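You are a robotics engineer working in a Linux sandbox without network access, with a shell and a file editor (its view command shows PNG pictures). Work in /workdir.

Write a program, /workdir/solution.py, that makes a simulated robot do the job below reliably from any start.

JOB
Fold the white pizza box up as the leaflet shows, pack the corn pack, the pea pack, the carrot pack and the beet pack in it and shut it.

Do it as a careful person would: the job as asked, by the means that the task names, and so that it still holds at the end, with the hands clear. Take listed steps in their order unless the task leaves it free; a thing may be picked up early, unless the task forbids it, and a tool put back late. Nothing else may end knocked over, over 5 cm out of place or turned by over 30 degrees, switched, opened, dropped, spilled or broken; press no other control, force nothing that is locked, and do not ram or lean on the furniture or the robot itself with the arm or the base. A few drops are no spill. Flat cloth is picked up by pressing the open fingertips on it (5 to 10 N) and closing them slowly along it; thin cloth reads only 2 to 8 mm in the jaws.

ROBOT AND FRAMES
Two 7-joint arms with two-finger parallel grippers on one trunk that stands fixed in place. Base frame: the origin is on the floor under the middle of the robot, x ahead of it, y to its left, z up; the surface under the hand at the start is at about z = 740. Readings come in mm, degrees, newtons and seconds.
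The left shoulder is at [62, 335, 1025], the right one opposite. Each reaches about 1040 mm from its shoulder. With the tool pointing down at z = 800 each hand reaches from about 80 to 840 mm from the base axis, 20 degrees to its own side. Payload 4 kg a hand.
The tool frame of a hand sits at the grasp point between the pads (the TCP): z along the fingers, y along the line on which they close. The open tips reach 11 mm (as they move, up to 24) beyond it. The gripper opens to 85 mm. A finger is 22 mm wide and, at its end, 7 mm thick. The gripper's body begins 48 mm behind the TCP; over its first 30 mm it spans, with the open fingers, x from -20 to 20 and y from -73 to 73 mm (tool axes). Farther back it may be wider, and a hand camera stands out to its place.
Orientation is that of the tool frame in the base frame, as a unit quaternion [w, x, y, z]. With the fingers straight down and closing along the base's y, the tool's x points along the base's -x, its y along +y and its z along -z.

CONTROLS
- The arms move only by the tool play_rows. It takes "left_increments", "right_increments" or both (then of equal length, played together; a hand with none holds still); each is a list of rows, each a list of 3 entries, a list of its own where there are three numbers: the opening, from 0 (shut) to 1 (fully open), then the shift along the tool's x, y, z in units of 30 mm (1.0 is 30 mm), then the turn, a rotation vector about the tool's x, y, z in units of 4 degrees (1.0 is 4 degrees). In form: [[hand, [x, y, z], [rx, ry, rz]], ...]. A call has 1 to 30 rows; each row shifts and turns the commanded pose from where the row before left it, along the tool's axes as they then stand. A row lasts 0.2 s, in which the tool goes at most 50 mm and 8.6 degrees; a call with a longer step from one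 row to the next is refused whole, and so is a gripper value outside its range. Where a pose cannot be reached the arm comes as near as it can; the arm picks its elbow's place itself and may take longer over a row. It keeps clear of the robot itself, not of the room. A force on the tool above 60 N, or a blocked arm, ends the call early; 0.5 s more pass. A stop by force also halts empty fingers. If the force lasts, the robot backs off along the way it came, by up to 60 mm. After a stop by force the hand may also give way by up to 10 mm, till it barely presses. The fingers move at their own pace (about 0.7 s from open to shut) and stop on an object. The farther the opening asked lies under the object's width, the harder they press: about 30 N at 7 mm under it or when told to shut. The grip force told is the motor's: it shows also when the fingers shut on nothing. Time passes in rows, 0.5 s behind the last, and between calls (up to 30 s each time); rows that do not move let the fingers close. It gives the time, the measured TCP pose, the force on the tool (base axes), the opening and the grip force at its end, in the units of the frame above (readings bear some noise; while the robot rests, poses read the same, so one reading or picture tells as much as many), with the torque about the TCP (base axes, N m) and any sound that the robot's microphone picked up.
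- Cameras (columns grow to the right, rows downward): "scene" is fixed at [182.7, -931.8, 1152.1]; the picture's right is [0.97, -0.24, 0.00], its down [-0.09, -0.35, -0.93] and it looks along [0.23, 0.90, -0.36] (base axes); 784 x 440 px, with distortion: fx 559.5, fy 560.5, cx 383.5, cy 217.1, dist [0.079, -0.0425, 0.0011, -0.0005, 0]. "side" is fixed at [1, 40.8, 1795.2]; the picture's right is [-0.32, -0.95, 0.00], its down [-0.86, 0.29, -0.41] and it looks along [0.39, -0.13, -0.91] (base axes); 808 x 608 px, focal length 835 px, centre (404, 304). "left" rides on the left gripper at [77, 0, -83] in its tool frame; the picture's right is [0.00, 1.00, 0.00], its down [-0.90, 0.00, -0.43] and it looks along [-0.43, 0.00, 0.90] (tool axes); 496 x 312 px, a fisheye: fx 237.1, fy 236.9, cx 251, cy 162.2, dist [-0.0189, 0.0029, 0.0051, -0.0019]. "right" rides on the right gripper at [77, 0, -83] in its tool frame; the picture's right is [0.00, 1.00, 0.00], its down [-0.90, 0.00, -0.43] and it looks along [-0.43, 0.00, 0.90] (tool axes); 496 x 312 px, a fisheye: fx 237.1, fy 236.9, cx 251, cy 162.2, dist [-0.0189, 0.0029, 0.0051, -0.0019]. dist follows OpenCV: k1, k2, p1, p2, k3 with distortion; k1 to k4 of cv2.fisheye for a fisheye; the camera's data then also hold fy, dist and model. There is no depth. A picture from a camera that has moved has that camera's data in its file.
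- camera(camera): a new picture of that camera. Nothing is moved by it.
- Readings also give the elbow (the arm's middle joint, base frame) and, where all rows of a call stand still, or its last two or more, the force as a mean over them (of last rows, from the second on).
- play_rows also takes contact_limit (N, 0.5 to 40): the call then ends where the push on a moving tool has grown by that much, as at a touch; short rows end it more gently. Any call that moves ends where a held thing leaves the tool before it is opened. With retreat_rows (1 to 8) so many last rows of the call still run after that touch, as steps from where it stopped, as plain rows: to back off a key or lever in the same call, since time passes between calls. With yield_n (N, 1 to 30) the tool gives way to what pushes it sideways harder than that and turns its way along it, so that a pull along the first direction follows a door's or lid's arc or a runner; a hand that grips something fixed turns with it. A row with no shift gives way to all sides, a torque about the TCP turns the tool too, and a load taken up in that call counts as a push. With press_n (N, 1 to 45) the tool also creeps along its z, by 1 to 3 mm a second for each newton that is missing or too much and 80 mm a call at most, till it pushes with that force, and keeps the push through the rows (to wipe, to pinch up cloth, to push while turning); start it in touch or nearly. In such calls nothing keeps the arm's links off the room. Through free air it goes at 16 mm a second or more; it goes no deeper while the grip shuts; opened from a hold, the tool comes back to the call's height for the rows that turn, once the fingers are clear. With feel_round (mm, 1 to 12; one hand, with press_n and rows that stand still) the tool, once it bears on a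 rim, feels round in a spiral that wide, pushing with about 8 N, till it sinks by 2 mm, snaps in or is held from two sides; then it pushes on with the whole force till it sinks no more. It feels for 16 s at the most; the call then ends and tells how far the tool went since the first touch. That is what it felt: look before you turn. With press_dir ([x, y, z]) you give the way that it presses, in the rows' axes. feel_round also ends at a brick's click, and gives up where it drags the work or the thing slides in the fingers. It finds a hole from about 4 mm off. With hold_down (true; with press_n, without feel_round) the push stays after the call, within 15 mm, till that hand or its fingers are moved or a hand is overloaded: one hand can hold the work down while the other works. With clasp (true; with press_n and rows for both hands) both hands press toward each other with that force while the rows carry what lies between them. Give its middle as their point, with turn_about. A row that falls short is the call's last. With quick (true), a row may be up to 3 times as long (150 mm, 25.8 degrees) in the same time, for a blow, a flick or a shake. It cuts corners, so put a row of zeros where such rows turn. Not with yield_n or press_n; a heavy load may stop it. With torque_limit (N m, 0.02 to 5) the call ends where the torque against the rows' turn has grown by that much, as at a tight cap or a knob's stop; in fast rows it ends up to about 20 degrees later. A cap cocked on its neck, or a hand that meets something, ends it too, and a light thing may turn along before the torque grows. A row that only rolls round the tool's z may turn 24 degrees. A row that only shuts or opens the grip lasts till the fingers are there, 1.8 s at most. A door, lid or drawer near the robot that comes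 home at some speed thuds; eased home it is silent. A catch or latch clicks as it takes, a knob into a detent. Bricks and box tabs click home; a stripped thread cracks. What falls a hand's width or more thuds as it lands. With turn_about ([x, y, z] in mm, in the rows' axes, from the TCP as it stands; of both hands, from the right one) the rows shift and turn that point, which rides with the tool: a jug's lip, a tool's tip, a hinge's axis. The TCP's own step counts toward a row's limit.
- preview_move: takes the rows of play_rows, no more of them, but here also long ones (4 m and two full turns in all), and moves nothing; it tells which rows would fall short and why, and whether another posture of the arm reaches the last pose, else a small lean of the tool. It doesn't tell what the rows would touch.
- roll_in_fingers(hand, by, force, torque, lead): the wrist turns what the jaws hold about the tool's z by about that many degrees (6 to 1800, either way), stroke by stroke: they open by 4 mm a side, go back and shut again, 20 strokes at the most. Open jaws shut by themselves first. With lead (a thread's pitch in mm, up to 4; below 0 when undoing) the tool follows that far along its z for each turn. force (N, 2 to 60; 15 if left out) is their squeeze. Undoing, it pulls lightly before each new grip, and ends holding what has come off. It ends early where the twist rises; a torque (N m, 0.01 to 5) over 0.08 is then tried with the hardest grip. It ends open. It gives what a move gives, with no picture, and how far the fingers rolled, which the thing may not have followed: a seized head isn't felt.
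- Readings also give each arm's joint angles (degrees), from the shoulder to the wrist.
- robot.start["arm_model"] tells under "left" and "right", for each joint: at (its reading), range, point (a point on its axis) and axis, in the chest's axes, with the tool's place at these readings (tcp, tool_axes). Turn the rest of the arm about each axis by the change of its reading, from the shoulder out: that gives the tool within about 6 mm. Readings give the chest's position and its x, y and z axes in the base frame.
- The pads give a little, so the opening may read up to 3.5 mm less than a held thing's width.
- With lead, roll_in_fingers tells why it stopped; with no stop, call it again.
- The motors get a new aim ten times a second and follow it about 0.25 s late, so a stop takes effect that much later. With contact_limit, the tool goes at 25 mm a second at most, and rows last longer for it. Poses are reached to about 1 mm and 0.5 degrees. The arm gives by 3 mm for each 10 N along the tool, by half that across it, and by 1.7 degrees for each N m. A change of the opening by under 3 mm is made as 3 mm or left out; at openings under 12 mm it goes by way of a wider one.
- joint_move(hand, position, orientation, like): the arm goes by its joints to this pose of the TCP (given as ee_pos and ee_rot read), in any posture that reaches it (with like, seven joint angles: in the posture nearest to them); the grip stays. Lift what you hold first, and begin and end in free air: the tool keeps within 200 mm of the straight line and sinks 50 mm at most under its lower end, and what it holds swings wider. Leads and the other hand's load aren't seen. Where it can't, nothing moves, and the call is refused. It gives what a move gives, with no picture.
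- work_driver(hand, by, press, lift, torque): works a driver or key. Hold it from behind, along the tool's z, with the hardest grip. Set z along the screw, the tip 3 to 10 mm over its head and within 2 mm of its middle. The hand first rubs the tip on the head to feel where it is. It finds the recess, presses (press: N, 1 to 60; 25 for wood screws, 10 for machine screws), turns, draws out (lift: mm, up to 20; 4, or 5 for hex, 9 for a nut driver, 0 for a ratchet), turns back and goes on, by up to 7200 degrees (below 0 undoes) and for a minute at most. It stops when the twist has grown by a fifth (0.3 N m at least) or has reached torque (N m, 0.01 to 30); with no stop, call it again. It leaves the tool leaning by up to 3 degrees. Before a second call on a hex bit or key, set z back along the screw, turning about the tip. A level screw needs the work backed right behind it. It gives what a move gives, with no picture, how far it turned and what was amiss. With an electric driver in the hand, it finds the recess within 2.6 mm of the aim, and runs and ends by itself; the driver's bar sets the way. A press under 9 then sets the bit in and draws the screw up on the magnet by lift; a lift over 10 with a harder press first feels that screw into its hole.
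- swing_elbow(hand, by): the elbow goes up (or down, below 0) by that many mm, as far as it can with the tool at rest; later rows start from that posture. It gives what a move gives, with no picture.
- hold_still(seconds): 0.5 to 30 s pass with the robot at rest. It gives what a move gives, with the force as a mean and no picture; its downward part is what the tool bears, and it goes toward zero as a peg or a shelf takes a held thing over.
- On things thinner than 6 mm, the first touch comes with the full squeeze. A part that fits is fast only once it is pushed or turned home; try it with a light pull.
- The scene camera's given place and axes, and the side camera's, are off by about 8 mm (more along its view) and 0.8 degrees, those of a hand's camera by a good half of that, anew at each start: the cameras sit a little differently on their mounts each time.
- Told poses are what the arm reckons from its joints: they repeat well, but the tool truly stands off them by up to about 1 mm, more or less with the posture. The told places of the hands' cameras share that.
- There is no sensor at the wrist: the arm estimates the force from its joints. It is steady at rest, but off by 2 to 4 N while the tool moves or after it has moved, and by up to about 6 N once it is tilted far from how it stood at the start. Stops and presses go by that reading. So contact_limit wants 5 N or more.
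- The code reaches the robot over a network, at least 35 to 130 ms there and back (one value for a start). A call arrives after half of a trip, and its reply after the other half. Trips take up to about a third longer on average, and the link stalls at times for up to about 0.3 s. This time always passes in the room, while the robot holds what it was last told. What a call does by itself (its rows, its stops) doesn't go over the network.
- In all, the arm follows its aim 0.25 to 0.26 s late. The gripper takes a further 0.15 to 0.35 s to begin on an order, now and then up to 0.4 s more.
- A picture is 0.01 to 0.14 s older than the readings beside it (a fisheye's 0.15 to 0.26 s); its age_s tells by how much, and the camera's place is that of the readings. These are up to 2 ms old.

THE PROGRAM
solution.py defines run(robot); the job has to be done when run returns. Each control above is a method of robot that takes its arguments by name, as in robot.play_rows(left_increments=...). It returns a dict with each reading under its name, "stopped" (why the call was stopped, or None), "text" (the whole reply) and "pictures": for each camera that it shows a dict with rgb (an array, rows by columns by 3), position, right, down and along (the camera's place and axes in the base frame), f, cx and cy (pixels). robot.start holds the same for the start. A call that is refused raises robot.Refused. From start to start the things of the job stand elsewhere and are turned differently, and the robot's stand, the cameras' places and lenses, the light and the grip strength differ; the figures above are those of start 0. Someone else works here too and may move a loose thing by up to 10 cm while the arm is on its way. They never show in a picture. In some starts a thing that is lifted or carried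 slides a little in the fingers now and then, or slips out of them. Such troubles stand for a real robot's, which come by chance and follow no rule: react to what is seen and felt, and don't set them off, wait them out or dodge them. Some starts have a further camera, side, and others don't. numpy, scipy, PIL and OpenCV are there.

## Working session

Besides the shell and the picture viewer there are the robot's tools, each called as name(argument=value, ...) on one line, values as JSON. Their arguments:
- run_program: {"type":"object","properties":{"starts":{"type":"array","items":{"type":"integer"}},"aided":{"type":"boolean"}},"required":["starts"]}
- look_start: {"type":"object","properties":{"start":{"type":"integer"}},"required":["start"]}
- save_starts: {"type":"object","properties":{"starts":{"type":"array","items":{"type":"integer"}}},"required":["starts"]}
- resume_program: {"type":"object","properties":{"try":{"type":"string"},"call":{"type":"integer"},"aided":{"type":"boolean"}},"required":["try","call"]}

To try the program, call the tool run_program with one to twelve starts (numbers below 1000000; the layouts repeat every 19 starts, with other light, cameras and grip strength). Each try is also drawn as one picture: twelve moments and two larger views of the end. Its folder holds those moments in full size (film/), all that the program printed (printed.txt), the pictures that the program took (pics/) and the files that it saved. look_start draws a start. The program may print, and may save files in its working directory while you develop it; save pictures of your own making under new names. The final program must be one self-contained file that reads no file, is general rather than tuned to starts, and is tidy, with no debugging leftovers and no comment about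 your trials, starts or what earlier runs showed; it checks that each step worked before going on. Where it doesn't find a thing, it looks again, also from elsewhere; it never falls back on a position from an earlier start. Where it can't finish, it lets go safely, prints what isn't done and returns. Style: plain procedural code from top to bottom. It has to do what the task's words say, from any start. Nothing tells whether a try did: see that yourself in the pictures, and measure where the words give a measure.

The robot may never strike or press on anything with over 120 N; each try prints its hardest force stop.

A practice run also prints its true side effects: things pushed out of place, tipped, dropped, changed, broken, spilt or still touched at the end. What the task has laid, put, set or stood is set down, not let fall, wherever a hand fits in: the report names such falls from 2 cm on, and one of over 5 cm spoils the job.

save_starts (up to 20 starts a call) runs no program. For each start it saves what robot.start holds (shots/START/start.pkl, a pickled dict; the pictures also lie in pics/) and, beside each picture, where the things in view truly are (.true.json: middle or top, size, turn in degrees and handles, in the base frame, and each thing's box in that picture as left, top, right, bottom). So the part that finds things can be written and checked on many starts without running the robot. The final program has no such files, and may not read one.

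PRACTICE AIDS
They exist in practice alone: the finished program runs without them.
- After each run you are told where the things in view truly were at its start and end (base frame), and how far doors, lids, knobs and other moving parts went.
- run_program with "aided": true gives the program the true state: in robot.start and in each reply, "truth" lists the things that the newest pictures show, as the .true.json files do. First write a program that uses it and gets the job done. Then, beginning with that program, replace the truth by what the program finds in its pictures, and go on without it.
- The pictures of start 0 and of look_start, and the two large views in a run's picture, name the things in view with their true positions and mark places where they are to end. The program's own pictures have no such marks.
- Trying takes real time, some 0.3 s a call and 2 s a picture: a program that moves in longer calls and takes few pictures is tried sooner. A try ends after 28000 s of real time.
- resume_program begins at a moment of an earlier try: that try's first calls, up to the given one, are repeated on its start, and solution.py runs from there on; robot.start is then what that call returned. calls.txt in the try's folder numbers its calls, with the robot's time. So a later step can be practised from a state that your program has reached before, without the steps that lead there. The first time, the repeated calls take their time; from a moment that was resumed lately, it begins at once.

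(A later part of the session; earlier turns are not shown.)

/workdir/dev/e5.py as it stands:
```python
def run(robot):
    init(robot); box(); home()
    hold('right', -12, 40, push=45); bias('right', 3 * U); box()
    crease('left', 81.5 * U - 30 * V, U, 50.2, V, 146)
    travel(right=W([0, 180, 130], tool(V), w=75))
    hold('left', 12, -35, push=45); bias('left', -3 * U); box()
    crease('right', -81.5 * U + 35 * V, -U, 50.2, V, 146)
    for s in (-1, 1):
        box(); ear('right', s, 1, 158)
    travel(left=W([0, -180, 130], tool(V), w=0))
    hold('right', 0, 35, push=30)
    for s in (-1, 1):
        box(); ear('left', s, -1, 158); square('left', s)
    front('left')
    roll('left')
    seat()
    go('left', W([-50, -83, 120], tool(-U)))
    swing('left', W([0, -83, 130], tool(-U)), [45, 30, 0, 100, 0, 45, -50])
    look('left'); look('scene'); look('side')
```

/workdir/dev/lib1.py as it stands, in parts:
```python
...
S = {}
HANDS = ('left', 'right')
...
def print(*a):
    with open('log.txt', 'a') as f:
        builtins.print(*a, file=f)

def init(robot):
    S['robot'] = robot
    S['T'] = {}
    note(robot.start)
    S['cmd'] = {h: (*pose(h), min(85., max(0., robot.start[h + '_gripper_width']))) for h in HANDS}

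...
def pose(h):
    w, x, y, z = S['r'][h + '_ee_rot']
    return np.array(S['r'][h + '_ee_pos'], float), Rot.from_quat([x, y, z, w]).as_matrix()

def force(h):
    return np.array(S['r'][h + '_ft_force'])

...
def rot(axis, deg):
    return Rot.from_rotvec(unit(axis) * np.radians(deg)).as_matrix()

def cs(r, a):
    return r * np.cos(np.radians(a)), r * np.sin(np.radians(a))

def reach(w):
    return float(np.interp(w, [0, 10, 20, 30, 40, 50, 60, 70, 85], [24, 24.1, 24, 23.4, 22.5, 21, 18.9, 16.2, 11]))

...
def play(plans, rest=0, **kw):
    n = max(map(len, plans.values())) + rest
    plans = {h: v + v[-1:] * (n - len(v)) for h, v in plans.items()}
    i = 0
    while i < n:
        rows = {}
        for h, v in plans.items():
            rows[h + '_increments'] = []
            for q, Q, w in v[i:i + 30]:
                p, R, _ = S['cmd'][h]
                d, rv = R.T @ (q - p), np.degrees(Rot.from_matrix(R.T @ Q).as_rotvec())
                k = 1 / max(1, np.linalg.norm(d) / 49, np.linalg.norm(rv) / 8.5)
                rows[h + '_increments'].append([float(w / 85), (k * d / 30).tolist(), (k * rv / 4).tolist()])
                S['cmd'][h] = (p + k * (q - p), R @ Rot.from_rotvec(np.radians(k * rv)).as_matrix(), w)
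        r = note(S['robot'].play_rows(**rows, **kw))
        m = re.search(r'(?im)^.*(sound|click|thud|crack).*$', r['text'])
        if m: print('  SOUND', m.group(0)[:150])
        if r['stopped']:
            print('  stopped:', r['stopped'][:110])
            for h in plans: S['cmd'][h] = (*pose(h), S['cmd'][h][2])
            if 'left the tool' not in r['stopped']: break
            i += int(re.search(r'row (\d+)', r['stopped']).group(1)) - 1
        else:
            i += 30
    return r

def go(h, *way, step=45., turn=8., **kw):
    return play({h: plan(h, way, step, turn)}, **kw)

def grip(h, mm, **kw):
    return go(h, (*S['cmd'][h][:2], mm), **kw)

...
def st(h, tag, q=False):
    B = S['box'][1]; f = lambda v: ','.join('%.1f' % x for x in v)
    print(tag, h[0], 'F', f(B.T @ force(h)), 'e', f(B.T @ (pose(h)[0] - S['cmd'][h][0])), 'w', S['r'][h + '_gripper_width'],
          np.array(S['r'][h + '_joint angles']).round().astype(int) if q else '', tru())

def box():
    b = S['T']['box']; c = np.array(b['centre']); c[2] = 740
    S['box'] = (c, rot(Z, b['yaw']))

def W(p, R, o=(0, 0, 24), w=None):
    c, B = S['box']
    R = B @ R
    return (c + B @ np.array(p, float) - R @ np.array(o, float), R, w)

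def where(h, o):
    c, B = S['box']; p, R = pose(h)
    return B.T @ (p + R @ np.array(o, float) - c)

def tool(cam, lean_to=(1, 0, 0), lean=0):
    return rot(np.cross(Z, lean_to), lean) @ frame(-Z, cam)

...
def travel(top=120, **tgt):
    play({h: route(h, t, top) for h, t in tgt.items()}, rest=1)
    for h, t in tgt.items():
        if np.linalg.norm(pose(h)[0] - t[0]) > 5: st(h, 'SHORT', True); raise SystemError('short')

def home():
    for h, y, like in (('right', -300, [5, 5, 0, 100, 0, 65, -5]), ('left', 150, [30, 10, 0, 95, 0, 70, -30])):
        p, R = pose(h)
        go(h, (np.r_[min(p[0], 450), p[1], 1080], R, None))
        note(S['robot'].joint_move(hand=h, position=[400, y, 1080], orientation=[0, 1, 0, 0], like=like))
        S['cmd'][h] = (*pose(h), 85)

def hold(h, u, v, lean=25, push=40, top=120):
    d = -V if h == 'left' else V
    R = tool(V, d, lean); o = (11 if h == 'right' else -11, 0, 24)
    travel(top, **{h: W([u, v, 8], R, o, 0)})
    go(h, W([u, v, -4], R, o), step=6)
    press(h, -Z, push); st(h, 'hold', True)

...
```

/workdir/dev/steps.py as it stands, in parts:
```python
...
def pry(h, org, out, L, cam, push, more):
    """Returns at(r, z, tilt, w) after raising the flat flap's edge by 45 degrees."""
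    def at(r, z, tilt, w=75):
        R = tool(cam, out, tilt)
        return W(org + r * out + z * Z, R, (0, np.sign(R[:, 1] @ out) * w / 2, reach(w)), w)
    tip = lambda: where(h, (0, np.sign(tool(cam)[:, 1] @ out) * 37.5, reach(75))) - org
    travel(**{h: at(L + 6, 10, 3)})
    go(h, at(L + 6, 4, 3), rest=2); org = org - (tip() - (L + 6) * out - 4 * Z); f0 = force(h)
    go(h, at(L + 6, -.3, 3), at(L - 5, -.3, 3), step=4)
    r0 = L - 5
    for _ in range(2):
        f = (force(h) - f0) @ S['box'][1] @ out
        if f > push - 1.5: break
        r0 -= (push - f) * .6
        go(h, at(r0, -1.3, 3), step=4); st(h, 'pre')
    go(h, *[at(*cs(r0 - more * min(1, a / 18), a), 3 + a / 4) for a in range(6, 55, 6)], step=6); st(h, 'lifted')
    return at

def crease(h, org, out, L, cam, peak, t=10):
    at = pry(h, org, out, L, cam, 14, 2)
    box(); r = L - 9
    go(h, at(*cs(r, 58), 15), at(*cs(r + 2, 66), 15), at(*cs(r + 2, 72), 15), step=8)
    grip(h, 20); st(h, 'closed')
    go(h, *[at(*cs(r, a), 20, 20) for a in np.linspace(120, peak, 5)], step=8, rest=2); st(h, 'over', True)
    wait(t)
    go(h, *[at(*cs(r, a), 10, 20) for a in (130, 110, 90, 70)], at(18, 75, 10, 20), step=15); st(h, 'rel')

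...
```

```bash
cd /workdir/dev; python3 - <<'EOF'
s=open('lib1.py').read()
s=s.replace("""            for h in plans: S['cmd'][h] = (*pose(h), S['cmd'][h][2])
            if 'left the tool' not in r['stopped']: break
""","""            was = dict(S['cmd'])
            for h in HANDS: S['cmd'][h] = (*pose(h), was[h][2])
            if 'left the tool' not in r['stopped']: break
            plans = {h: plans.get(h, [was[h]] * n) for h in HANDS}
""")
open('lib1.py','w').write(s)
s=open('steps.py').read()
s=s.replace("w=75","w=85").replace("* 37.5, reach(75)","* 42.5, reach(85)").replace("grip(h, 20); st(h, 'closed')","grip(h, 24); st(h, 'closed')").replace(", 20, 20)",", 20, 24)").replace(", 10, 20)",", 10, 24)")
open('steps.py','w').write(s)
EOF
cat lib1.py steps.py e5.py > ../solution.py
```

```text
(no output)
```

run_program(starts=[0], aided=true)

```text
start 0: the program ran to its end; ended at 218 s after 96 calls; force stops 0; side effects: none; picture: runs/024_start0/film.png
truly, at the start (base frame, mm): white pizza box middle [387.0, -125.0, 741.0], turned -173.0 degrees; corn pack middle [336.0, 221.0, 753.0], turned -88.0 degrees; white pizza box inside top [387.0, -127.0, 743.0], turned -173.0 degrees; pea pack middle [334.0, 143.0, 753.0], turned -93.0 degrees; carrot pack middle [432.0, 219.0, 753.0], turned -95.0 degrees; beet pack middle [430.0, 141.0, 753.0], turned -89.0 degrees; white pizza box left side middle [493.0, -112.0, 741.0], turned to -0.0 degrees (shut 90.0, open 0.0); white pizza box left front ear middle [478.0, 0.0, 741.0], turned to -0.0 degrees (shut 90.0, open 0.0); white pizza box front wall middle [373.0, -14.0, 741.0], turned to -0.0 degrees (shut 90.0, open 0.0); white pizza box wall top middle [369.0, 14.0, 741.0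], turned to -0.0 degrees (shut 90.0, open 0.0); box folding leaflet middle [701.0, -128.0, 873.0], turned -91.0 degrees; white pizza box left back ear middle [507.0, -222.0, 741.0], turned to 0.0 degrees (shut 90.0, open 0.0); white pizza box back wall middle [401.0, -236.0, 741.0], turned to -0.0 degrees (shut 90.0, open 0.0); white pizza box inner wall middle [365.0, 42.0, 741.0], turned to 0.0 degrees (shut 90.0, open 0.0); white pizza box right side middle [281.0, -139.0, 741.0], turned to -0.0 degrees (shut 90.0, open 0.0); white pizza box right front ear middle [267.0, -27.0, 741.0], turned to -0.0 degrees (shut 90.0, open 0.0)
truly, at the end (base frame, mm): white pizza box middle [391.0, -131.0, 742.0], turned -173.0 degrees; corn pack middle [336.0, 221.0, 753.0], turned -88.0 degrees; white pizza box inside top [391.0, -132.0, 743.0], turned -173.0 degrees; pea pack middle [334.0, 143.0, 753.0], turned -93.0 degrees; carrot pack middle [432.0, 219.0, 753.0], turned -95.0 degrees; beet pack middle [430.0, 141.0, 753.0], turned -89.0 degrees; white pizza box inner wall middle [379.0, -30.0, 814.0], turned to 8.3 degrees (shut 90.0, open 0.0); white pizza box wall top middle [377.0, -20.0, 788.0], turned to 46.2 degrees (shut 90.0, open 0.0); white pizza box front wall middle [379.0, -32.0, 763.0], turned to 58.6 degrees (shut 90.0, open 0.0); white pizza box left front ear middle [436.0, -43.0, 769.0], turned to 92.6 degrees (shut 90.0, open 0.0); white pizza box lid middle [418.0, -347.0, 741.0], turned to 0.0 degrees (shut 90.0, open 0.0); white pizza box left back ear middle [458.0, -208.0, 769.0], turned to 86.8 degrees (shut 90.0, open 0.0); white pizza box back wall middle [405.0, -242.0, 741.0], turned to -0.0 degrees (shut 90.0, open 0.0); white pizza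 box left side middle [475.0, -120.0, 767.0], turned to 84.2 degrees (shut 90.0, open 0.0); white pizza box right lid wing middle [323.0, -362.0, 742.0], turned to 0.0 degrees (shut 90.0, open 0.0); white pizza box right front ear middle [272.0, -32.0, 742.0], turned to 0.0 degrees (shut 90.0, open 0.0)
truly, parts that move: white pizza box left side turns from 90 (shut) to 0 (open) degrees: -0 at the start, -0 to 141.1 on the way, 84.2 at the end; white pizza box left front ear turns from 90 (shut) to 0 (open) degrees: -0 at the start, -13.6 to 156.6 on the way, 92.6 at the end; white pizza box front wall turns from 90 (shut) to 0 (open) degrees: -0 at the start, -0 to 104.1 on the way, 58.6 at the end; white pizza box wall top turns from 90 (shut) to 0 (open) degrees: -0 at the start, -0 to 82.8 on the way, 46.2 at the end; white pizza box left back ear turns from 90 (shut) to 0 (open) degrees: 0 at the start, -13.6 to 156.9 on the way, 86.8 at the end; white pizza box back wall turns from 90 (shut) to 0 (open) degrees: -0 at the start, -0 to 0.1 on the way, -0 at the end; white pizza box inner wall turns from 90 (shut) to 0 (open) degrees: 0 at the start, -3.5 to 32.8 on the way, 8.3 at the end; white pizza box right side turns from 90 (shut) to 0 (open) degrees: -0 at the start, -0 to -0 on the way, 0 at the end
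```

```bash
cd /workdir; ./lg | grep -v '^rel\|^hold\|^closed\|^over'; tail -5 runs/$(ls runs | tail -1)/calls.txt
```

```text
pre l F 12.2,-1.4,1.6 e 8.2,0.2,1.3 w 85.6  
pre l F 14.6,-1.7,2.1 e 9.9,0.2,1.1 w 85.6  
lifted l F 1.2,0.1,-0.7 e -1.0,-0.7,-0.1 w 85.1  box=389,-125,741/-173/0
pre r F -11.2,1.6,-0.2 e -7.6,-0.2,1.8 w 85.6  LS=1 box=388,-126,741/-173/0
pre r F -13.3,0.9,-0.2 e -9.1,0.1,2.5 w 85.6  LS=2
lifted r F -13.5,1.8,6.5 e -8.7,0.5,5.6 w 85.6  LS=49 box=387,-126,741/-173/0
lifted l F 1.3,-14.6,7.6 e -0.6,-7.7,2.7 w 85.6  WT=13 IW=33 box=390,-128,741/-173/0
half l F 0.4,-3.1,-2.2 e -0.2,0.3,0.3 w 85.1  FW=42 WT=7 IW=20 box=390,-129,741/-173/0
up l F -0.7,-5.5,-1.0 e -0.0,-0.6,-0.2 w 85.1  LS=83 LF=104 FW=92 WT=8
swing None l F -0.2,-1.1,-3.0 e 0.0,0.5,0.5 w 85.1 [  7  32   3 128 -81  46  61] 
up l F -2.1,-6.4,-1.9 e -0.6,-0.7,0.1 w 46.7  LS=82 LF=118 FW=93 WT=11 IW=24
roll39 l F 3.2,-4.8,24.8 e -0.6,4.2,15.8 w 38.9  LS=72 LF=149 FW=104 WT=41 IW=30
roll33 l F 4.5,-1.0,34.0 e -0.5,9.4,21.8 w 29.9  LF=150 WT=43
  stopped: stopped in row 3 (left hand): the held thing left the tool; the commanded pose is now the measured one
roll28 l F 3.5,14.4,41.7 e -0.9,19.0,28.0 w 19.6  LS=74 LF=146 FW=102 WT=47 IW=27 box=391,-129,741/-173/0
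roll22 l F 4.6,13.3,52.2 e -1.4,20.2,33.6 w 13.6  LS=75 LF=148 FW=101 WT=54 IW=20
above r F -1.4,0.6,0.2 e 0.9,-0.6,-0.4 w 0.0 [  6  29 -29 129 -24  17 -92] LS=77 LF=150 FW=100 WT=62 IW=14
touch r F -1.1,1.5,12.4 e 0.3,-0.0,3.3 w 0.0  LS=78 LF=152 WT=69 IW=7
press r F -0.9,1.4,13.6 e 0.3,-0.3,3.8 w 0.0  FW=99 WT=72 IW=4
[ 62.2 -79.4  57.1]
press r F 1.5,0.3,27.0 e 0.2,-1.3,8.9 w 0.0  LS=80 LF=155 FW=98 WT=80 IW=-2
[ 62.1 -80.5  56.1]
press r F 2.4,0.7,32.5 e 0.1,-1.5,11.4 w 0.0  IW=-3 box=391,-129,741/-172/0
[ 62.1 -80.7  56. ]
pinch l F 4.1,13.6,48.4 e -1.8,20.0,31.3 w 0.0  LF=156 FW=97 WT=82 IW=-4 box=391,-128,741/-172/0
off r F 1.9,-0.7,-0.4 e 1.7,-0.6,-1.2 w 0.0  LS=82 LF=157 FW=96 WT=83 IW=-2
open l F -1.0,0.1,6.3 e -0.6,1.8,1.4 w 46.7  LS=84 LF=119 FW=80 WT=80 IW=17 box=391,-129,741/-172/0
  stopped: stopped in row 3 (left hand): the held thing left the tool; the commanded pose is now the measured one
swing None l F -0.8,-0.8,-0.4 e 0.0,0.3,0.3 w 40.0 [ 50  33   1  90   0  57 -56] LF=93 FW=59 WT=46 IW=8 box=391,-131,742/-173/0
92 215.7 s play_rows
93 218.1 s joint_move
94 218.2 s camera
95 218.2 s camera
96 218.3 s camera
```

```bash
cd /workdir/dev; cat > e6.py <<'EOF'
def trial(h, s, over, dz, step, tilt=3, more=0, dt=0, w=85, roll=0):
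    out = s * U; org = 81.5 * out + (-30 if h == 'left' else 35) * V; L = 50.2; cam = V
    box()
    sg = np.sign(tool(cam)[:, 1] @ out); o = (-11 * np.sign(roll), sg * w / 2, reach(w))
    def at(r, z, t=tilt):
        return W(org + r * out + z * Z, tool(cam, out, t) @ rot(V, roll), o, w)
    tip = lambda: where(h, o) - org
    go(h, at(L + 6, 14), at(L + 6, 4), rest=2); org = org - (tip() - (L + 6) * out - 4 * Z); f0 = force(h)
    go(h, at(L + 6, dz), at(L - over, dz), step=4)
    ang = lambda: S['T']['box right side' if s > 0 else 'box left side']['now']
    F = lambda: (S['box'][1].T @ (force(h) - f0))[[0, 2]]
    a = (F(), tip()[[0, 2]], ang())
    go(h, at(L - over - more - 1, 9, tilt + dt), step=step)
    print(h[0], s, dict(over=over, dz=dz, step=step, tilt=tilt, more=more, dt=dt, w=w, roll=roll).values(), *a, '|', F(), tip()[[0, 2]], ang(), 'slip %.1f' % (tip()[2] - L * np.sin(np.radians(ang()))))
    go(h, at(L + 6, 9))

def run(robot):
    init(robot); box(); home()
    hold('right', -12, 40, push=45); box()
    travel(left=W([95, -30, 40], tool(V), w=85))
    for over in (5, 8, 11, 14):
        for step in (4, 1):
            trial('left', 1, over, -1.3, step)
    for over in (8, 11):
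        trial('left', 1, over, -4, 3)
        trial('left', 1, over, -1.3, 3, dt=3)
        trial('left', 1, over, -1.3, 3, dt=-4)
        trial('left', 1, over, -1.3, 3, w=75)
        trial('left', 1, over, -1.3, 3, roll=15)
    trial('left', 1, 4, -1.3, 3, more=7)
    trial('left', 1, 6, -1.3, 3, more=5)
    trial('left', 1, 8, -1.3, 3, tilt=6)
    travel(left=W([-95, -30, 40], tool(V), w=85))
    for over in (5, 8, 11, 14):
        trial('left', -1, over, -1.3, 4)
EOF
cat lib1.py steps.py e6.py > ../solution.py
```

```text
(no output)
```

run_program(starts=[0], aided=true)

```text
start 0: the program ran to its end; ended at 165 s after 109 calls; force stops 0; side effects: sampler is still touched; picture: runs/025_start0/film.png
truly, at the start (base frame, mm): white pizza box middle [387.0, -125.0, 741.0], turned -173.0 degrees; corn pack middle [336.0, 221.0, 753.0], turned -88.0 degrees; white pizza box inside top [387.0, -127.0, 743.0], turned -173.0 degrees; pea pack middle [334.0, 143.0, 753.0], turned -93.0 degrees; carrot pack middle [432.0, 219.0, 753.0], turned -95.0 degrees; beet pack middle [430.0, 141.0, 753.0], turned -89.0 degrees; white pizza box left side middle [493.0, -112.0, 741.0], turned to -0.0 degrees (shut 90.0, open 0.0); white pizza box left front ear middle [478.0, 0.0, 741.0], turned to -0.0 degrees (shut 90.0, open 0.0); white pizza box front wall middle [373.0, -14.0, 741.0], turned to -0.0 degrees (shut 90.0, open 0.0); white pizza box wall top middle [369.0, 14.0, 741.0], turned to -0.0 degrees (shut 90.0, open 0.0); box folding leaflet middle [701.0, -128.0, 873.0], turned -91.0 degrees; white pizza box left back ear middle [507.0, -222.0, 741.0], turned to 0.0 degrees (shut 90.0, open 0.0); white pizza box back wall middle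 [401.0, -236.0, 741.0], turned to -0.0 degrees (shut 90.0, open 0.0); white pizza box inner wall middle [365.0, 42.0, 741.0], turned to 0.0 degrees (shut 90.0, open 0.0); white pizza box right side middle [281.0, -139.0, 741.0], turned to -0.0 degrees (shut 90.0, open 0.0); white pizza box right front ear middle [267.0, -27.0, 741.0], turned to -0.0 degrees (shut 90.0, open 0.0)
truly, at the end (base frame, mm): white pizza box middle [390.0, -123.0, 741.0], turned -173.0 degrees; corn pack middle [336.0, 221.0, 753.0], turned -88.0 degrees; white pizza box inside top [390.0, -125.0, 743.0], turned -173.0 degrees; pea pack middle [334.0, 143.0, 753.0], turned -93.0 degrees; carrot pack middle [432.0, 219.0, 753.0], turned -95.0 degrees; beet pack middle [430.0, 141.0, 753.0], turned -89.0 degrees; white pizza box left side middle [496.0, -110.0, 742.0], turned to 0.1 degrees (shut 90.0, open 0.0); white pizza box back wall middle [404.0, -234.0, 742.0], turned to 0.0 degrees (shut 90.0, open 0.0); white pizza box left front ear middle [481.0, 2.0, 742.0], turned to 0.0 degrees (shut 90.0, open 0.0); white pizza box left back ear middle [510.0, -220.0, 742.0], turned to 0.0 degrees (shut 90.0, open 0.0); white pizza box right side middle [284.0, -137.0, 742.0], turned to 0.0 degrees (shut 90.0, open 0.0); white pizza box front wall middle [376.0, -12.0, 742.0], turned to 0.1 degrees (shut 90.0, open 0.0); white pizza box right back ear middle [298.0, -247.0, 742.0], turned to 0.0 degrees (shut 90.0, open 0.0); white pizza box wall top middle [372.0, 16.0, 742.0], turned to -0.0 degrees (shut 90.0, open 0.0); white pizza box inner wall middle [368.0, 44.0, 742.0], turned to -0.0 degrees (shut 90.0, open 0.0); white pizza box lid middle [417.0, -340.0, 742.0], turned to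 -0.1 degrees (shut 90.0, open 0.0)
truly, parts that move: white pizza box left side turns from 90 (shut) to 0 (open) degrees: -0 at the start, -0 to 12 on the way, 0.1 at the end; white pizza box left front ear turns from 90 (shut) to 0 (open) degrees: -0 at the start, -0 to -0 on the way, 0 at the end; white pizza box front wall turns from 90 (shut) to 0 (open) degrees: -0 at the start, -0 to 0.1 on the way, 0.1 at the end; white pizza box wall top turns from 90 (shut) to 0 (open) degrees: -0 at the start, -0 to -0 on the way, -0 at the end; white pizza box left back ear turns from 90 (shut) to 0 (open) degrees: 0 at the start, 0 to 0 on the way, 0 at the end; white pizza box back wall turns from 90 (shut) to 0 (open) degrees: -0 at the start, -0 to 0.1 on the way, 0 at the end; white pizza box inner wall turns from 90 (shut) to 0 (open) degrees: 0 at the start, 0 to 0 on the way, -0 at the end; white pizza box right side turns from 90 (shut) to 0 (open) degrees: -0 at the start, -0 to 9.3 on the way, 0 at the end
```

```bash
cd /workdir; ./lg | sed 's/dict_values//; s/  */ /g'
```

```text
hold r F 4.8,3.1,49.4 e -0.4,-0.1,20.1 w 0.0 [ -3 41 -11 123 -47 25 -44] box=387,-125,741/-173/0
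l 1 ([5, -1.3, 4, 3, 0, 0, 85, 0]) [5.2 3.6] [49.1 1.1] -0.0 | [ 4.2 -2.6] [48.3 7.3] 6.9 slip 1.3
l 1 ([5, -1.3, 1, 3, 0, 0, 85, 0]) [6.6 1.2] [48.8 0.3] 0.2 | [ 0.5 -0.9] [44.4 8.5] 0.4 slip 8.1
l 1 ([8, -1.3, 4, 3, 0, 0, 85, 0]) [9.1 3.2] [48.8 0.1] 0.3 | [ 8.4 -3.7] [47.7 6.7] 8.0 slip -0.3
l 1 ([8, -1.3, 1, 3, 0, 0, 85, 0]) [8.3 2.3] [48.5 -0.7] 0.0 | [ 8.4 -3.2] [47.3 6. ] 8.0 slip -1.0
l 1 ([11, -1.3, 4, 3, 0, 0, 85, 0]) [14.5 4.6] [48.8 -0.9] -0.0 | [12.9 -2.6] [47.9 6.3] 7.9 slip -0.6
l 1 ([11, -1.3, 1, 3, 0, 0, 85, 0]) [13.8 2.6] [49.6 -1.1] 0.0 | [13. -3.1] [47.9 5.2] 7.2 slip -1.0
l 1 ([14, -1.3, 4, 3, 0, 0, 85, 0]) [15.3 4.6] [48.9 -1.4] 0.1 | [14. -1.] [47.5 5.4] 7.9 slip -1.5
l 1 ([14, -1.3, 1, 3, 0, 0, 85, 0]) [14.6 2.7] [48.2 -1.8] 0.0 | [13.5 -1.9] [46.8 4.3] 7.3 slip -2.1
l 1 ([8, -4, 3, 3, 0, 0, 85, 0]) [9.1 7.3] [50.9 -2.7] 0.2 | [ 7.3 -2. ] [49.7 5.1] 9.0 slip -2.8
l 1 ([8, -1.3, 3, 3, 0, 3, 85, 0]) [11.2 2. ] [50.7 -2.6] -0.0 | [ 8.9 -3.4] [49.7 5.4] 9.3 slip -2.7
l 1 ([8, -1.3, 3, 3, 0, -4, 85, 0]) [9.6 2.7] [50.2 -2.3] -0.0 | [ 8.1 -1.6] [49.2 5.6] 9.2 slip -2.4
l 1 ([8, -1.3, 3, 3, 0, 0, 75, 0]) [7.5 2.3] [49.4 -2.3] -0.0 | [ 8. -4.3] [48.7 5. ] 8.3 slip -2.3
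l 1 ([8, -1.3, 3, 3, 0, 0, 85, 15]) [9.7 3.3] [50. -2.8] -0.0 | [ 9.8 -2. ] [49.2 4.9] 8.9 slip -2.8
l 1 ([11, -4, 3, 3, 0, 0, 85, 0]) [11.7 7.6] [49.2 -2.3] -0.0 | [10.1 -3.5] [47.9 5.6] 9.0 slip -2.3
l 1 ([11, -1.3, 3, 3, 0, 3, 85, 0]) [13.3 4.5] [50.1 -2.1] -0.0 | [12.7 -2.3] [49.1 5.2] 8.5 slip -2.2
l 1 ([11, -1.3, 3, 3, 0, -4, 85, 0]) [13.7 3.9] [49. -2.3] -0.0 | [13.8 -2.2] [48.2 5. ] 8.5 slip -2.4
l 1 ([11, -1.3, 3, 3, 0, 0, 75, 0]) [11.9 1.8] [48.3 -2.5] 0.1 | [11.5 -2.4] [47.5 4.3] 8.0 slip -2.7
l 1 ([11, -1.3, 3, 3, 0, 0, 85, 15]) [12.1 2.1] [48.7 -2.4] -0.0 | [11.6 -3.4] [48.1 4.5] 8.1 slip -2.6
l 1 ([4, -1.3, 3, 3, 7, 0, 85, 0]) [4.1 3.6] [49.6 -2.3] 0.0 | [12.3 -2.6] [48.7 4.7] 8.3 slip -2.5
l 1 ([6, -1.3, 3, 3, 5, 0, 85, 0]) [8.7 2.2] [50.7 -3. ] 0.1 | [13.4 -1.6] [49.4 3.8] 8.2 slip -3.3
l 1 ([8, -1.3, 3, 6, 0, 0, 85, 0]) [8.3 3.1] [49.8 -2.9] 0.0 | [ 7.9 -2.9] [49. 4.2] 8.1 slip -2.9
l -1 ([5, -1.3, 4, 3, 0, 0, 85, 0]) [-8.5 -0.2] [-48.9 -1.4] 0.0 | [-7.2 -2.6] [-47.7 6.5] 9.1 slip -1.5
l -1 ([8, -1.3, 4, 3, 0, 0, 85, 0]) [-11.8 -1.7] [-48.3 -1.3] 0.7 | [-11.9 -3.7] [-46.9 7. ] 10.3 slip -2.0
l -1 ([11, -1.3, 4, 3, 0, 0, 85, 0]) [-14.1 -0.6] [-47.7 -1.8] 0.1 | [-12.6 -3. ] [-45.9 8.2] 11.6 slip -1.9
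l -1 ([14, -1.3, 4, 3, 0, 0, 85, 0]) [-16.2 0.6] [-47.8 -0.8] 0.8 | [-15.4 -0.3] [-45.8 8.7] 12.0 slip -1.8
```

```bash
cd /workdir/dev; python3 - <<'EOF'
s=open('steps.py').read()
a=s.index("    travel(**{h: at(L + 6, 10, 3)})"); b=s.index("def crease(")
s=s[:a]+'''    for k in range(4):
        travel(120 if k == 0 else 70, **{h: at(L + 7, 10, 3)})
        go(h, at(L + 7, 4, 3), rest=2); sync(h); f0 = force(h)
        F = lambda: (force(h) - f0) @ S['box'][1] @ out
        r0 = L - .6 * push
        go(h, at(L + 7, -2, 3), at(r0, -2, 3), step=4)
        if F() < push - 1.5:
            r0 -= (push - F()) * .6
            go(h, at(r0, -2, 3), step=4)
        st(h, 'pre')
        arc = lambda *A: [at(*cs(r0 - more * min(1, a / 18), a), 3 + max(0, a - 18) / 3) for a in A]
        go(h, *arc(6, 12, 18), step=2); st(h, 'a18')
        go(h, *arc(24, 30, 36), step=2); st(h, 'a36')
        go(h, *arc(42, 48, 54), step=4); st(h, 'lifted')
        if F() > 3: return at
        box()
    raise SystemError('pry')

'''+s[b:]
s=s.replace("cam, 14, 2)","cam, 12, 3)")
open('steps.py','w').write(s)
open('lib1.py','a').write('''def sync(h):
    S['cmd'][h] = (*pose(h), S['cmd'][h][2])

''')
s=open('lib1.py').read()
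s=s.replace("raise SystemError('short')\n","raise SystemError('short')\n        sync(h)\n")
open('lib1.py','w').write(s)
EOF
cat lib1.py steps.py e5.py > ../solution.py
```

```text
(no output)
```

run_program(starts=[0], aided=true)

```text
start 0: the program ran to its end; ended at 224 s after 98 calls; force stops 0; side effects: none; picture: runs/026_start0/film.png
truly, at the start (base frame, mm): white pizza box middle [387.0, -125.0, 741.0], turned -173.0 degrees; corn pack middle [336.0, 221.0, 753.0], turned -88.0 degrees; white pizza box inside top [387.0, -127.0, 743.0], turned -173.0 degrees; pea pack middle [334.0, 143.0, 753.0], turned -93.0 degrees; carrot pack middle [432.0, 219.0, 753.0], turned -95.0 degrees; beet pack middle [430.0, 141.0, 753.0], turned -89.0 degrees; white pizza box left side middle [493.0, -112.0, 741.0], turned to -0.0 degrees (shut 90.0, open 0.0); white pizza box left front ear middle [478.0, 0.0, 741.0], turned to -0.0 degrees (shut 90.0, open 0.0); white pizza box front wall middle [373.0, -14.0, 741.0], turned to -0.0 degrees (shut 90.0, open 0.0); white pizza box wall top middle [369.0, 14.0, 741.0], turned to -0.0 degrees (shut 90.0, open 0.0); box folding leaflet middle [701.0, -128.0, 873.0], turned -91.0 degrees; white pizza box left back ear middle [507.0, -222.0, 741.0], turned to 0.0 degrees (shut 90.0, open 0.0); white pizza box back wall middle [401.0, -236.0, 741.0], turned to -0.0 degrees (shut 90.0, open 0.0); white pizza box inner wall middle [365.0, 42.0, 741.0], turned to 0.0 degrees (shut 90.0, open 0.0); white pizza box right side middle [281.0, -139.0, 741.0], turned to -0.0 degrees (shut 90.0, open 0.0); white pizza box right front ear middle [267.0, -27.0, 741.0], turned to -0.0 degrees (shut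 90.0, open 0.0)
truly, at the end (base frame, mm): white pizza box middle [389.0, -128.0, 742.0], turned -173.0 degrees; corn pack middle [336.0, 221.0, 753.0], turned -88.0 degrees; white pizza box inside top [390.0, -129.0, 743.0], turned -173.0 degrees; pea pack middle [334.0, 143.0, 753.0], turned -93.0 degrees; carrot pack middle [432.0, 219.0, 753.0], turned -95.0 degrees; beet pack middle [430.0, 141.0, 753.0], turned -89.0 degrees; white pizza box wall top middle [379.0, -45.0, 792.0], turned to 87.8 degrees (shut 90.0, open 0.0); white pizza box inner wall middle [380.0, -48.0, 767.0], turned to 91.4 degrees (shut 90.0, open 0.0); white pizza box front wall middle [379.0, -41.0, 767.0], turned to 89.4 degrees (shut 90.0, open 0.0); white pizza box left front ear middle [432.0, -38.0, 767.0], turned to 89.6 degrees (shut 90.0, open 0.0); white pizza box lid middle [416.0, -344.0, 741.0], turned to 0.0 degrees (shut 90.0, open 0.0); white pizza box left back ear middle [453.0, -205.0, 767.0], turned to 86.3 degrees (shut 90.0, open 0.0); white pizza box back wall middle [403.0, -238.0, 742.0], turned to -0.0 degrees (shut 90.0, open 0.0); white pizza box right back ear middle [346.0, -218.0, 767.0], turned to 87.9 degrees (shut 90.0, open 0.0); white pizza box right side middle [308.0, -137.0, 767.0], turned to 89.2 degrees (shut 90.0, open 0.0); white pizza box left side middle [471.0, -118.0, 767.0], turned to 89.2 degrees (shut 90.0, open 0.0)
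truly, parts that move: white pizza box left side turns from 90 (shut) to 0 (open) degrees: -0 at the start, -0 to 141 on the way, 89.2 at the end; white pizza box left front ear turns from 90 (shut) to 0 (open) degrees: -0 at the start, -13.4 to 155.7 on the way, 89.6 at the end; white pizza box front wall turns from 90 (shut) to 0 (open) degrees: -0 at the start, -0 to 91.7 on the way, 89.4 at the end; white pizza box wall top turns from 90 (shut) to 0 (open) degrees: -0 at the start, -0 to 89.4 on the way, 87.8 at the end; white pizza box left back ear turns from 90 (shut) to 0 (open) degrees: 0 at the start, -13.4 to 156 on the way, 86.3 at the end; white pizza box back wall turns from 90 (shut) to 0 (open) degrees: -0 at the start, -0.3 to -0 on the way, -0 at the end; white pizza box inner wall turns from 90 (shut) to 0 (open) degrees: 0 at the start, 0 to 120.2 on the way, 91.4 at the end; white pizza box right side turns from 90 (shut) to 0 (open) degrees: -0 at the start, -0 to 141.7 on the way, 89.2 at the end
```

```bash
cd /workdir; ./lg | grep -v '^rel\|^hold\|^closed\|^over'; tail -5 runs/$(ls runs | tail -1)/calls.txt | head -2
```

```text
pre l F 12.3,0.0,3.0 e 7.9,0.5,1.8 w 85.6  
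a18 l F 14.7,0.1,-3.2 e 10.4,-0.4,-2.6 w 85.6  RS=11 box=388,-125,741/-173/0
a36 l F 15.2,-2.3,-0.1 e 10.0,-1.0,-1.2 w 85.6  RS=24 box=389,-124,741/-173/0
lifted l F 15.5,-3.9,5.9 e 10.5,-1.0,1.1 w 85.6  RS=38 box=390,-124,741/-173/0
pre r F -12.9,-0.0,0.2 e -6.7,0.1,1.3 w 85.6  box=388,-126,741/-173/0
a18 r F -12.9,0.7,-2.7 e -9.1,0.4,1.6 w 85.6  LS=17 box=388,-126,741/-174/0
a36 r F -12.0,1.8,1.9 e -8.5,0.9,2.7 w 85.6  LS=32
lifted r F -12.9,2.3,7.0 e -8.7,0.8,3.8 w 85.6  LS=46
pre l F -0.4,-9.1,5.6 e -0.4,-5.2,1.1 w 85.6  
a18 l F -1.7,-13.0,-1.0 e -0.1,-8.7,-2.6 w 85.6  FW=2 WT=5 IW=5 box=390,-127,741/-173/0
a36 l F 0.7,-13.8,2.0 e -0.2,-8.9,-1.4 w 85.6  FW=0 WT=14 IW=14
lifted l F -1.2,-14.7,8.7 e -0.1,-7.8,2.2 w 85.6  WT=12 IW=34
half l F 0.7,-4.1,-2.2 e -0.1,-0.3,-0.4 w 85.1  FW=42 WT=7 IW=21
up l F -1.5,-5.4,0.4 e -0.7,-0.8,-1.3 w 85.1  LF=93 RF=94 FW=91 WT=9 IW=22
swing None l F -1.0,-0.7,-2.6 e 0.2,-0.2,0.3 w 85.1 [  6  32   1 128 -81  45  61] 
up l F -0.8,-5.7,-1.9 e -0.3,-0.3,0.6 w 47.1  LS=83 LF=98 RF=99 FW=91 WT=12 IW=27
roll39 l F 2.2,-6.3,14.4 e -0.3,1.7,11.0 w 40.7  LS=84 LF=100 RF=103 WT=41 IW=63
roll33 l F 0.7,-5.4,5.4 e -0.2,0.9,3.3 w 29.2  LS=85 RS=86 LF=93 RF=94 WT=50 IW=82
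roll28 l F -1.1,1.5,5.0 e -0.1,4.1,4.1 w 19.6  LS=86 LF=90 RF=90 FW=89 IW=104
roll22 l F 0.3,-3.8,10.8 e -0.3,1.8,6.0 w 14.0  LS=87 RS=87 FW=90 WT=55 IW=114
above r F -1.7,-0.5,2.2 e 0.0,0.0,0.0 w 0.0 [  4  30 -32 129 -16  17 -99] LS=88 RS=88 WT=56 IW=120 box=390,-128,741/-173/0
touch r F -0.1,0.6,7.3 e -0.8,-0.5,1.5 w 0.0  WT=57 box=390,-128,742/-173/0
press r F 0.9,1.9,15.1 e -0.8,-0.4,4.2 w 0.0  WT=59 IW=119
[ 61.1 -79.4  55.1]
  SOUND heard: click, click
press r F 2.0,2.6,23.5 e -1.0,0.1,7.7 w 0.0  LS=89 RS=89 WT=81 IW=100
[ 60.9 -78.9  52.8]
press r F 3.3,3.8,32.4 e -0.8,0.2,10.9 w 0.0  WT=85 IW=96
[ 61.  -78.9  52.2]
pinch l F -1.4,-1.3,1.5 e -0.2,0.4,0.0 w 9.7  WT=89 IW=91
off r F -0.6,-0.4,-1.4 e -0.5,-0.5,-0.5 w 0.0  
open l F 0.2,-1.4,0.4 e -0.0,0.7,-0.5 w 40.5  FW=89 WT=88 box=389,-128,742/-173/0
swing None l F 0.5,-1.1,-0.5 e 0.2,-0.0,0.0 w 40.5 [ 50  33   1  90   0  57 -56] 
94 221.6 s play_rows
95 223.9 s joint_move
```

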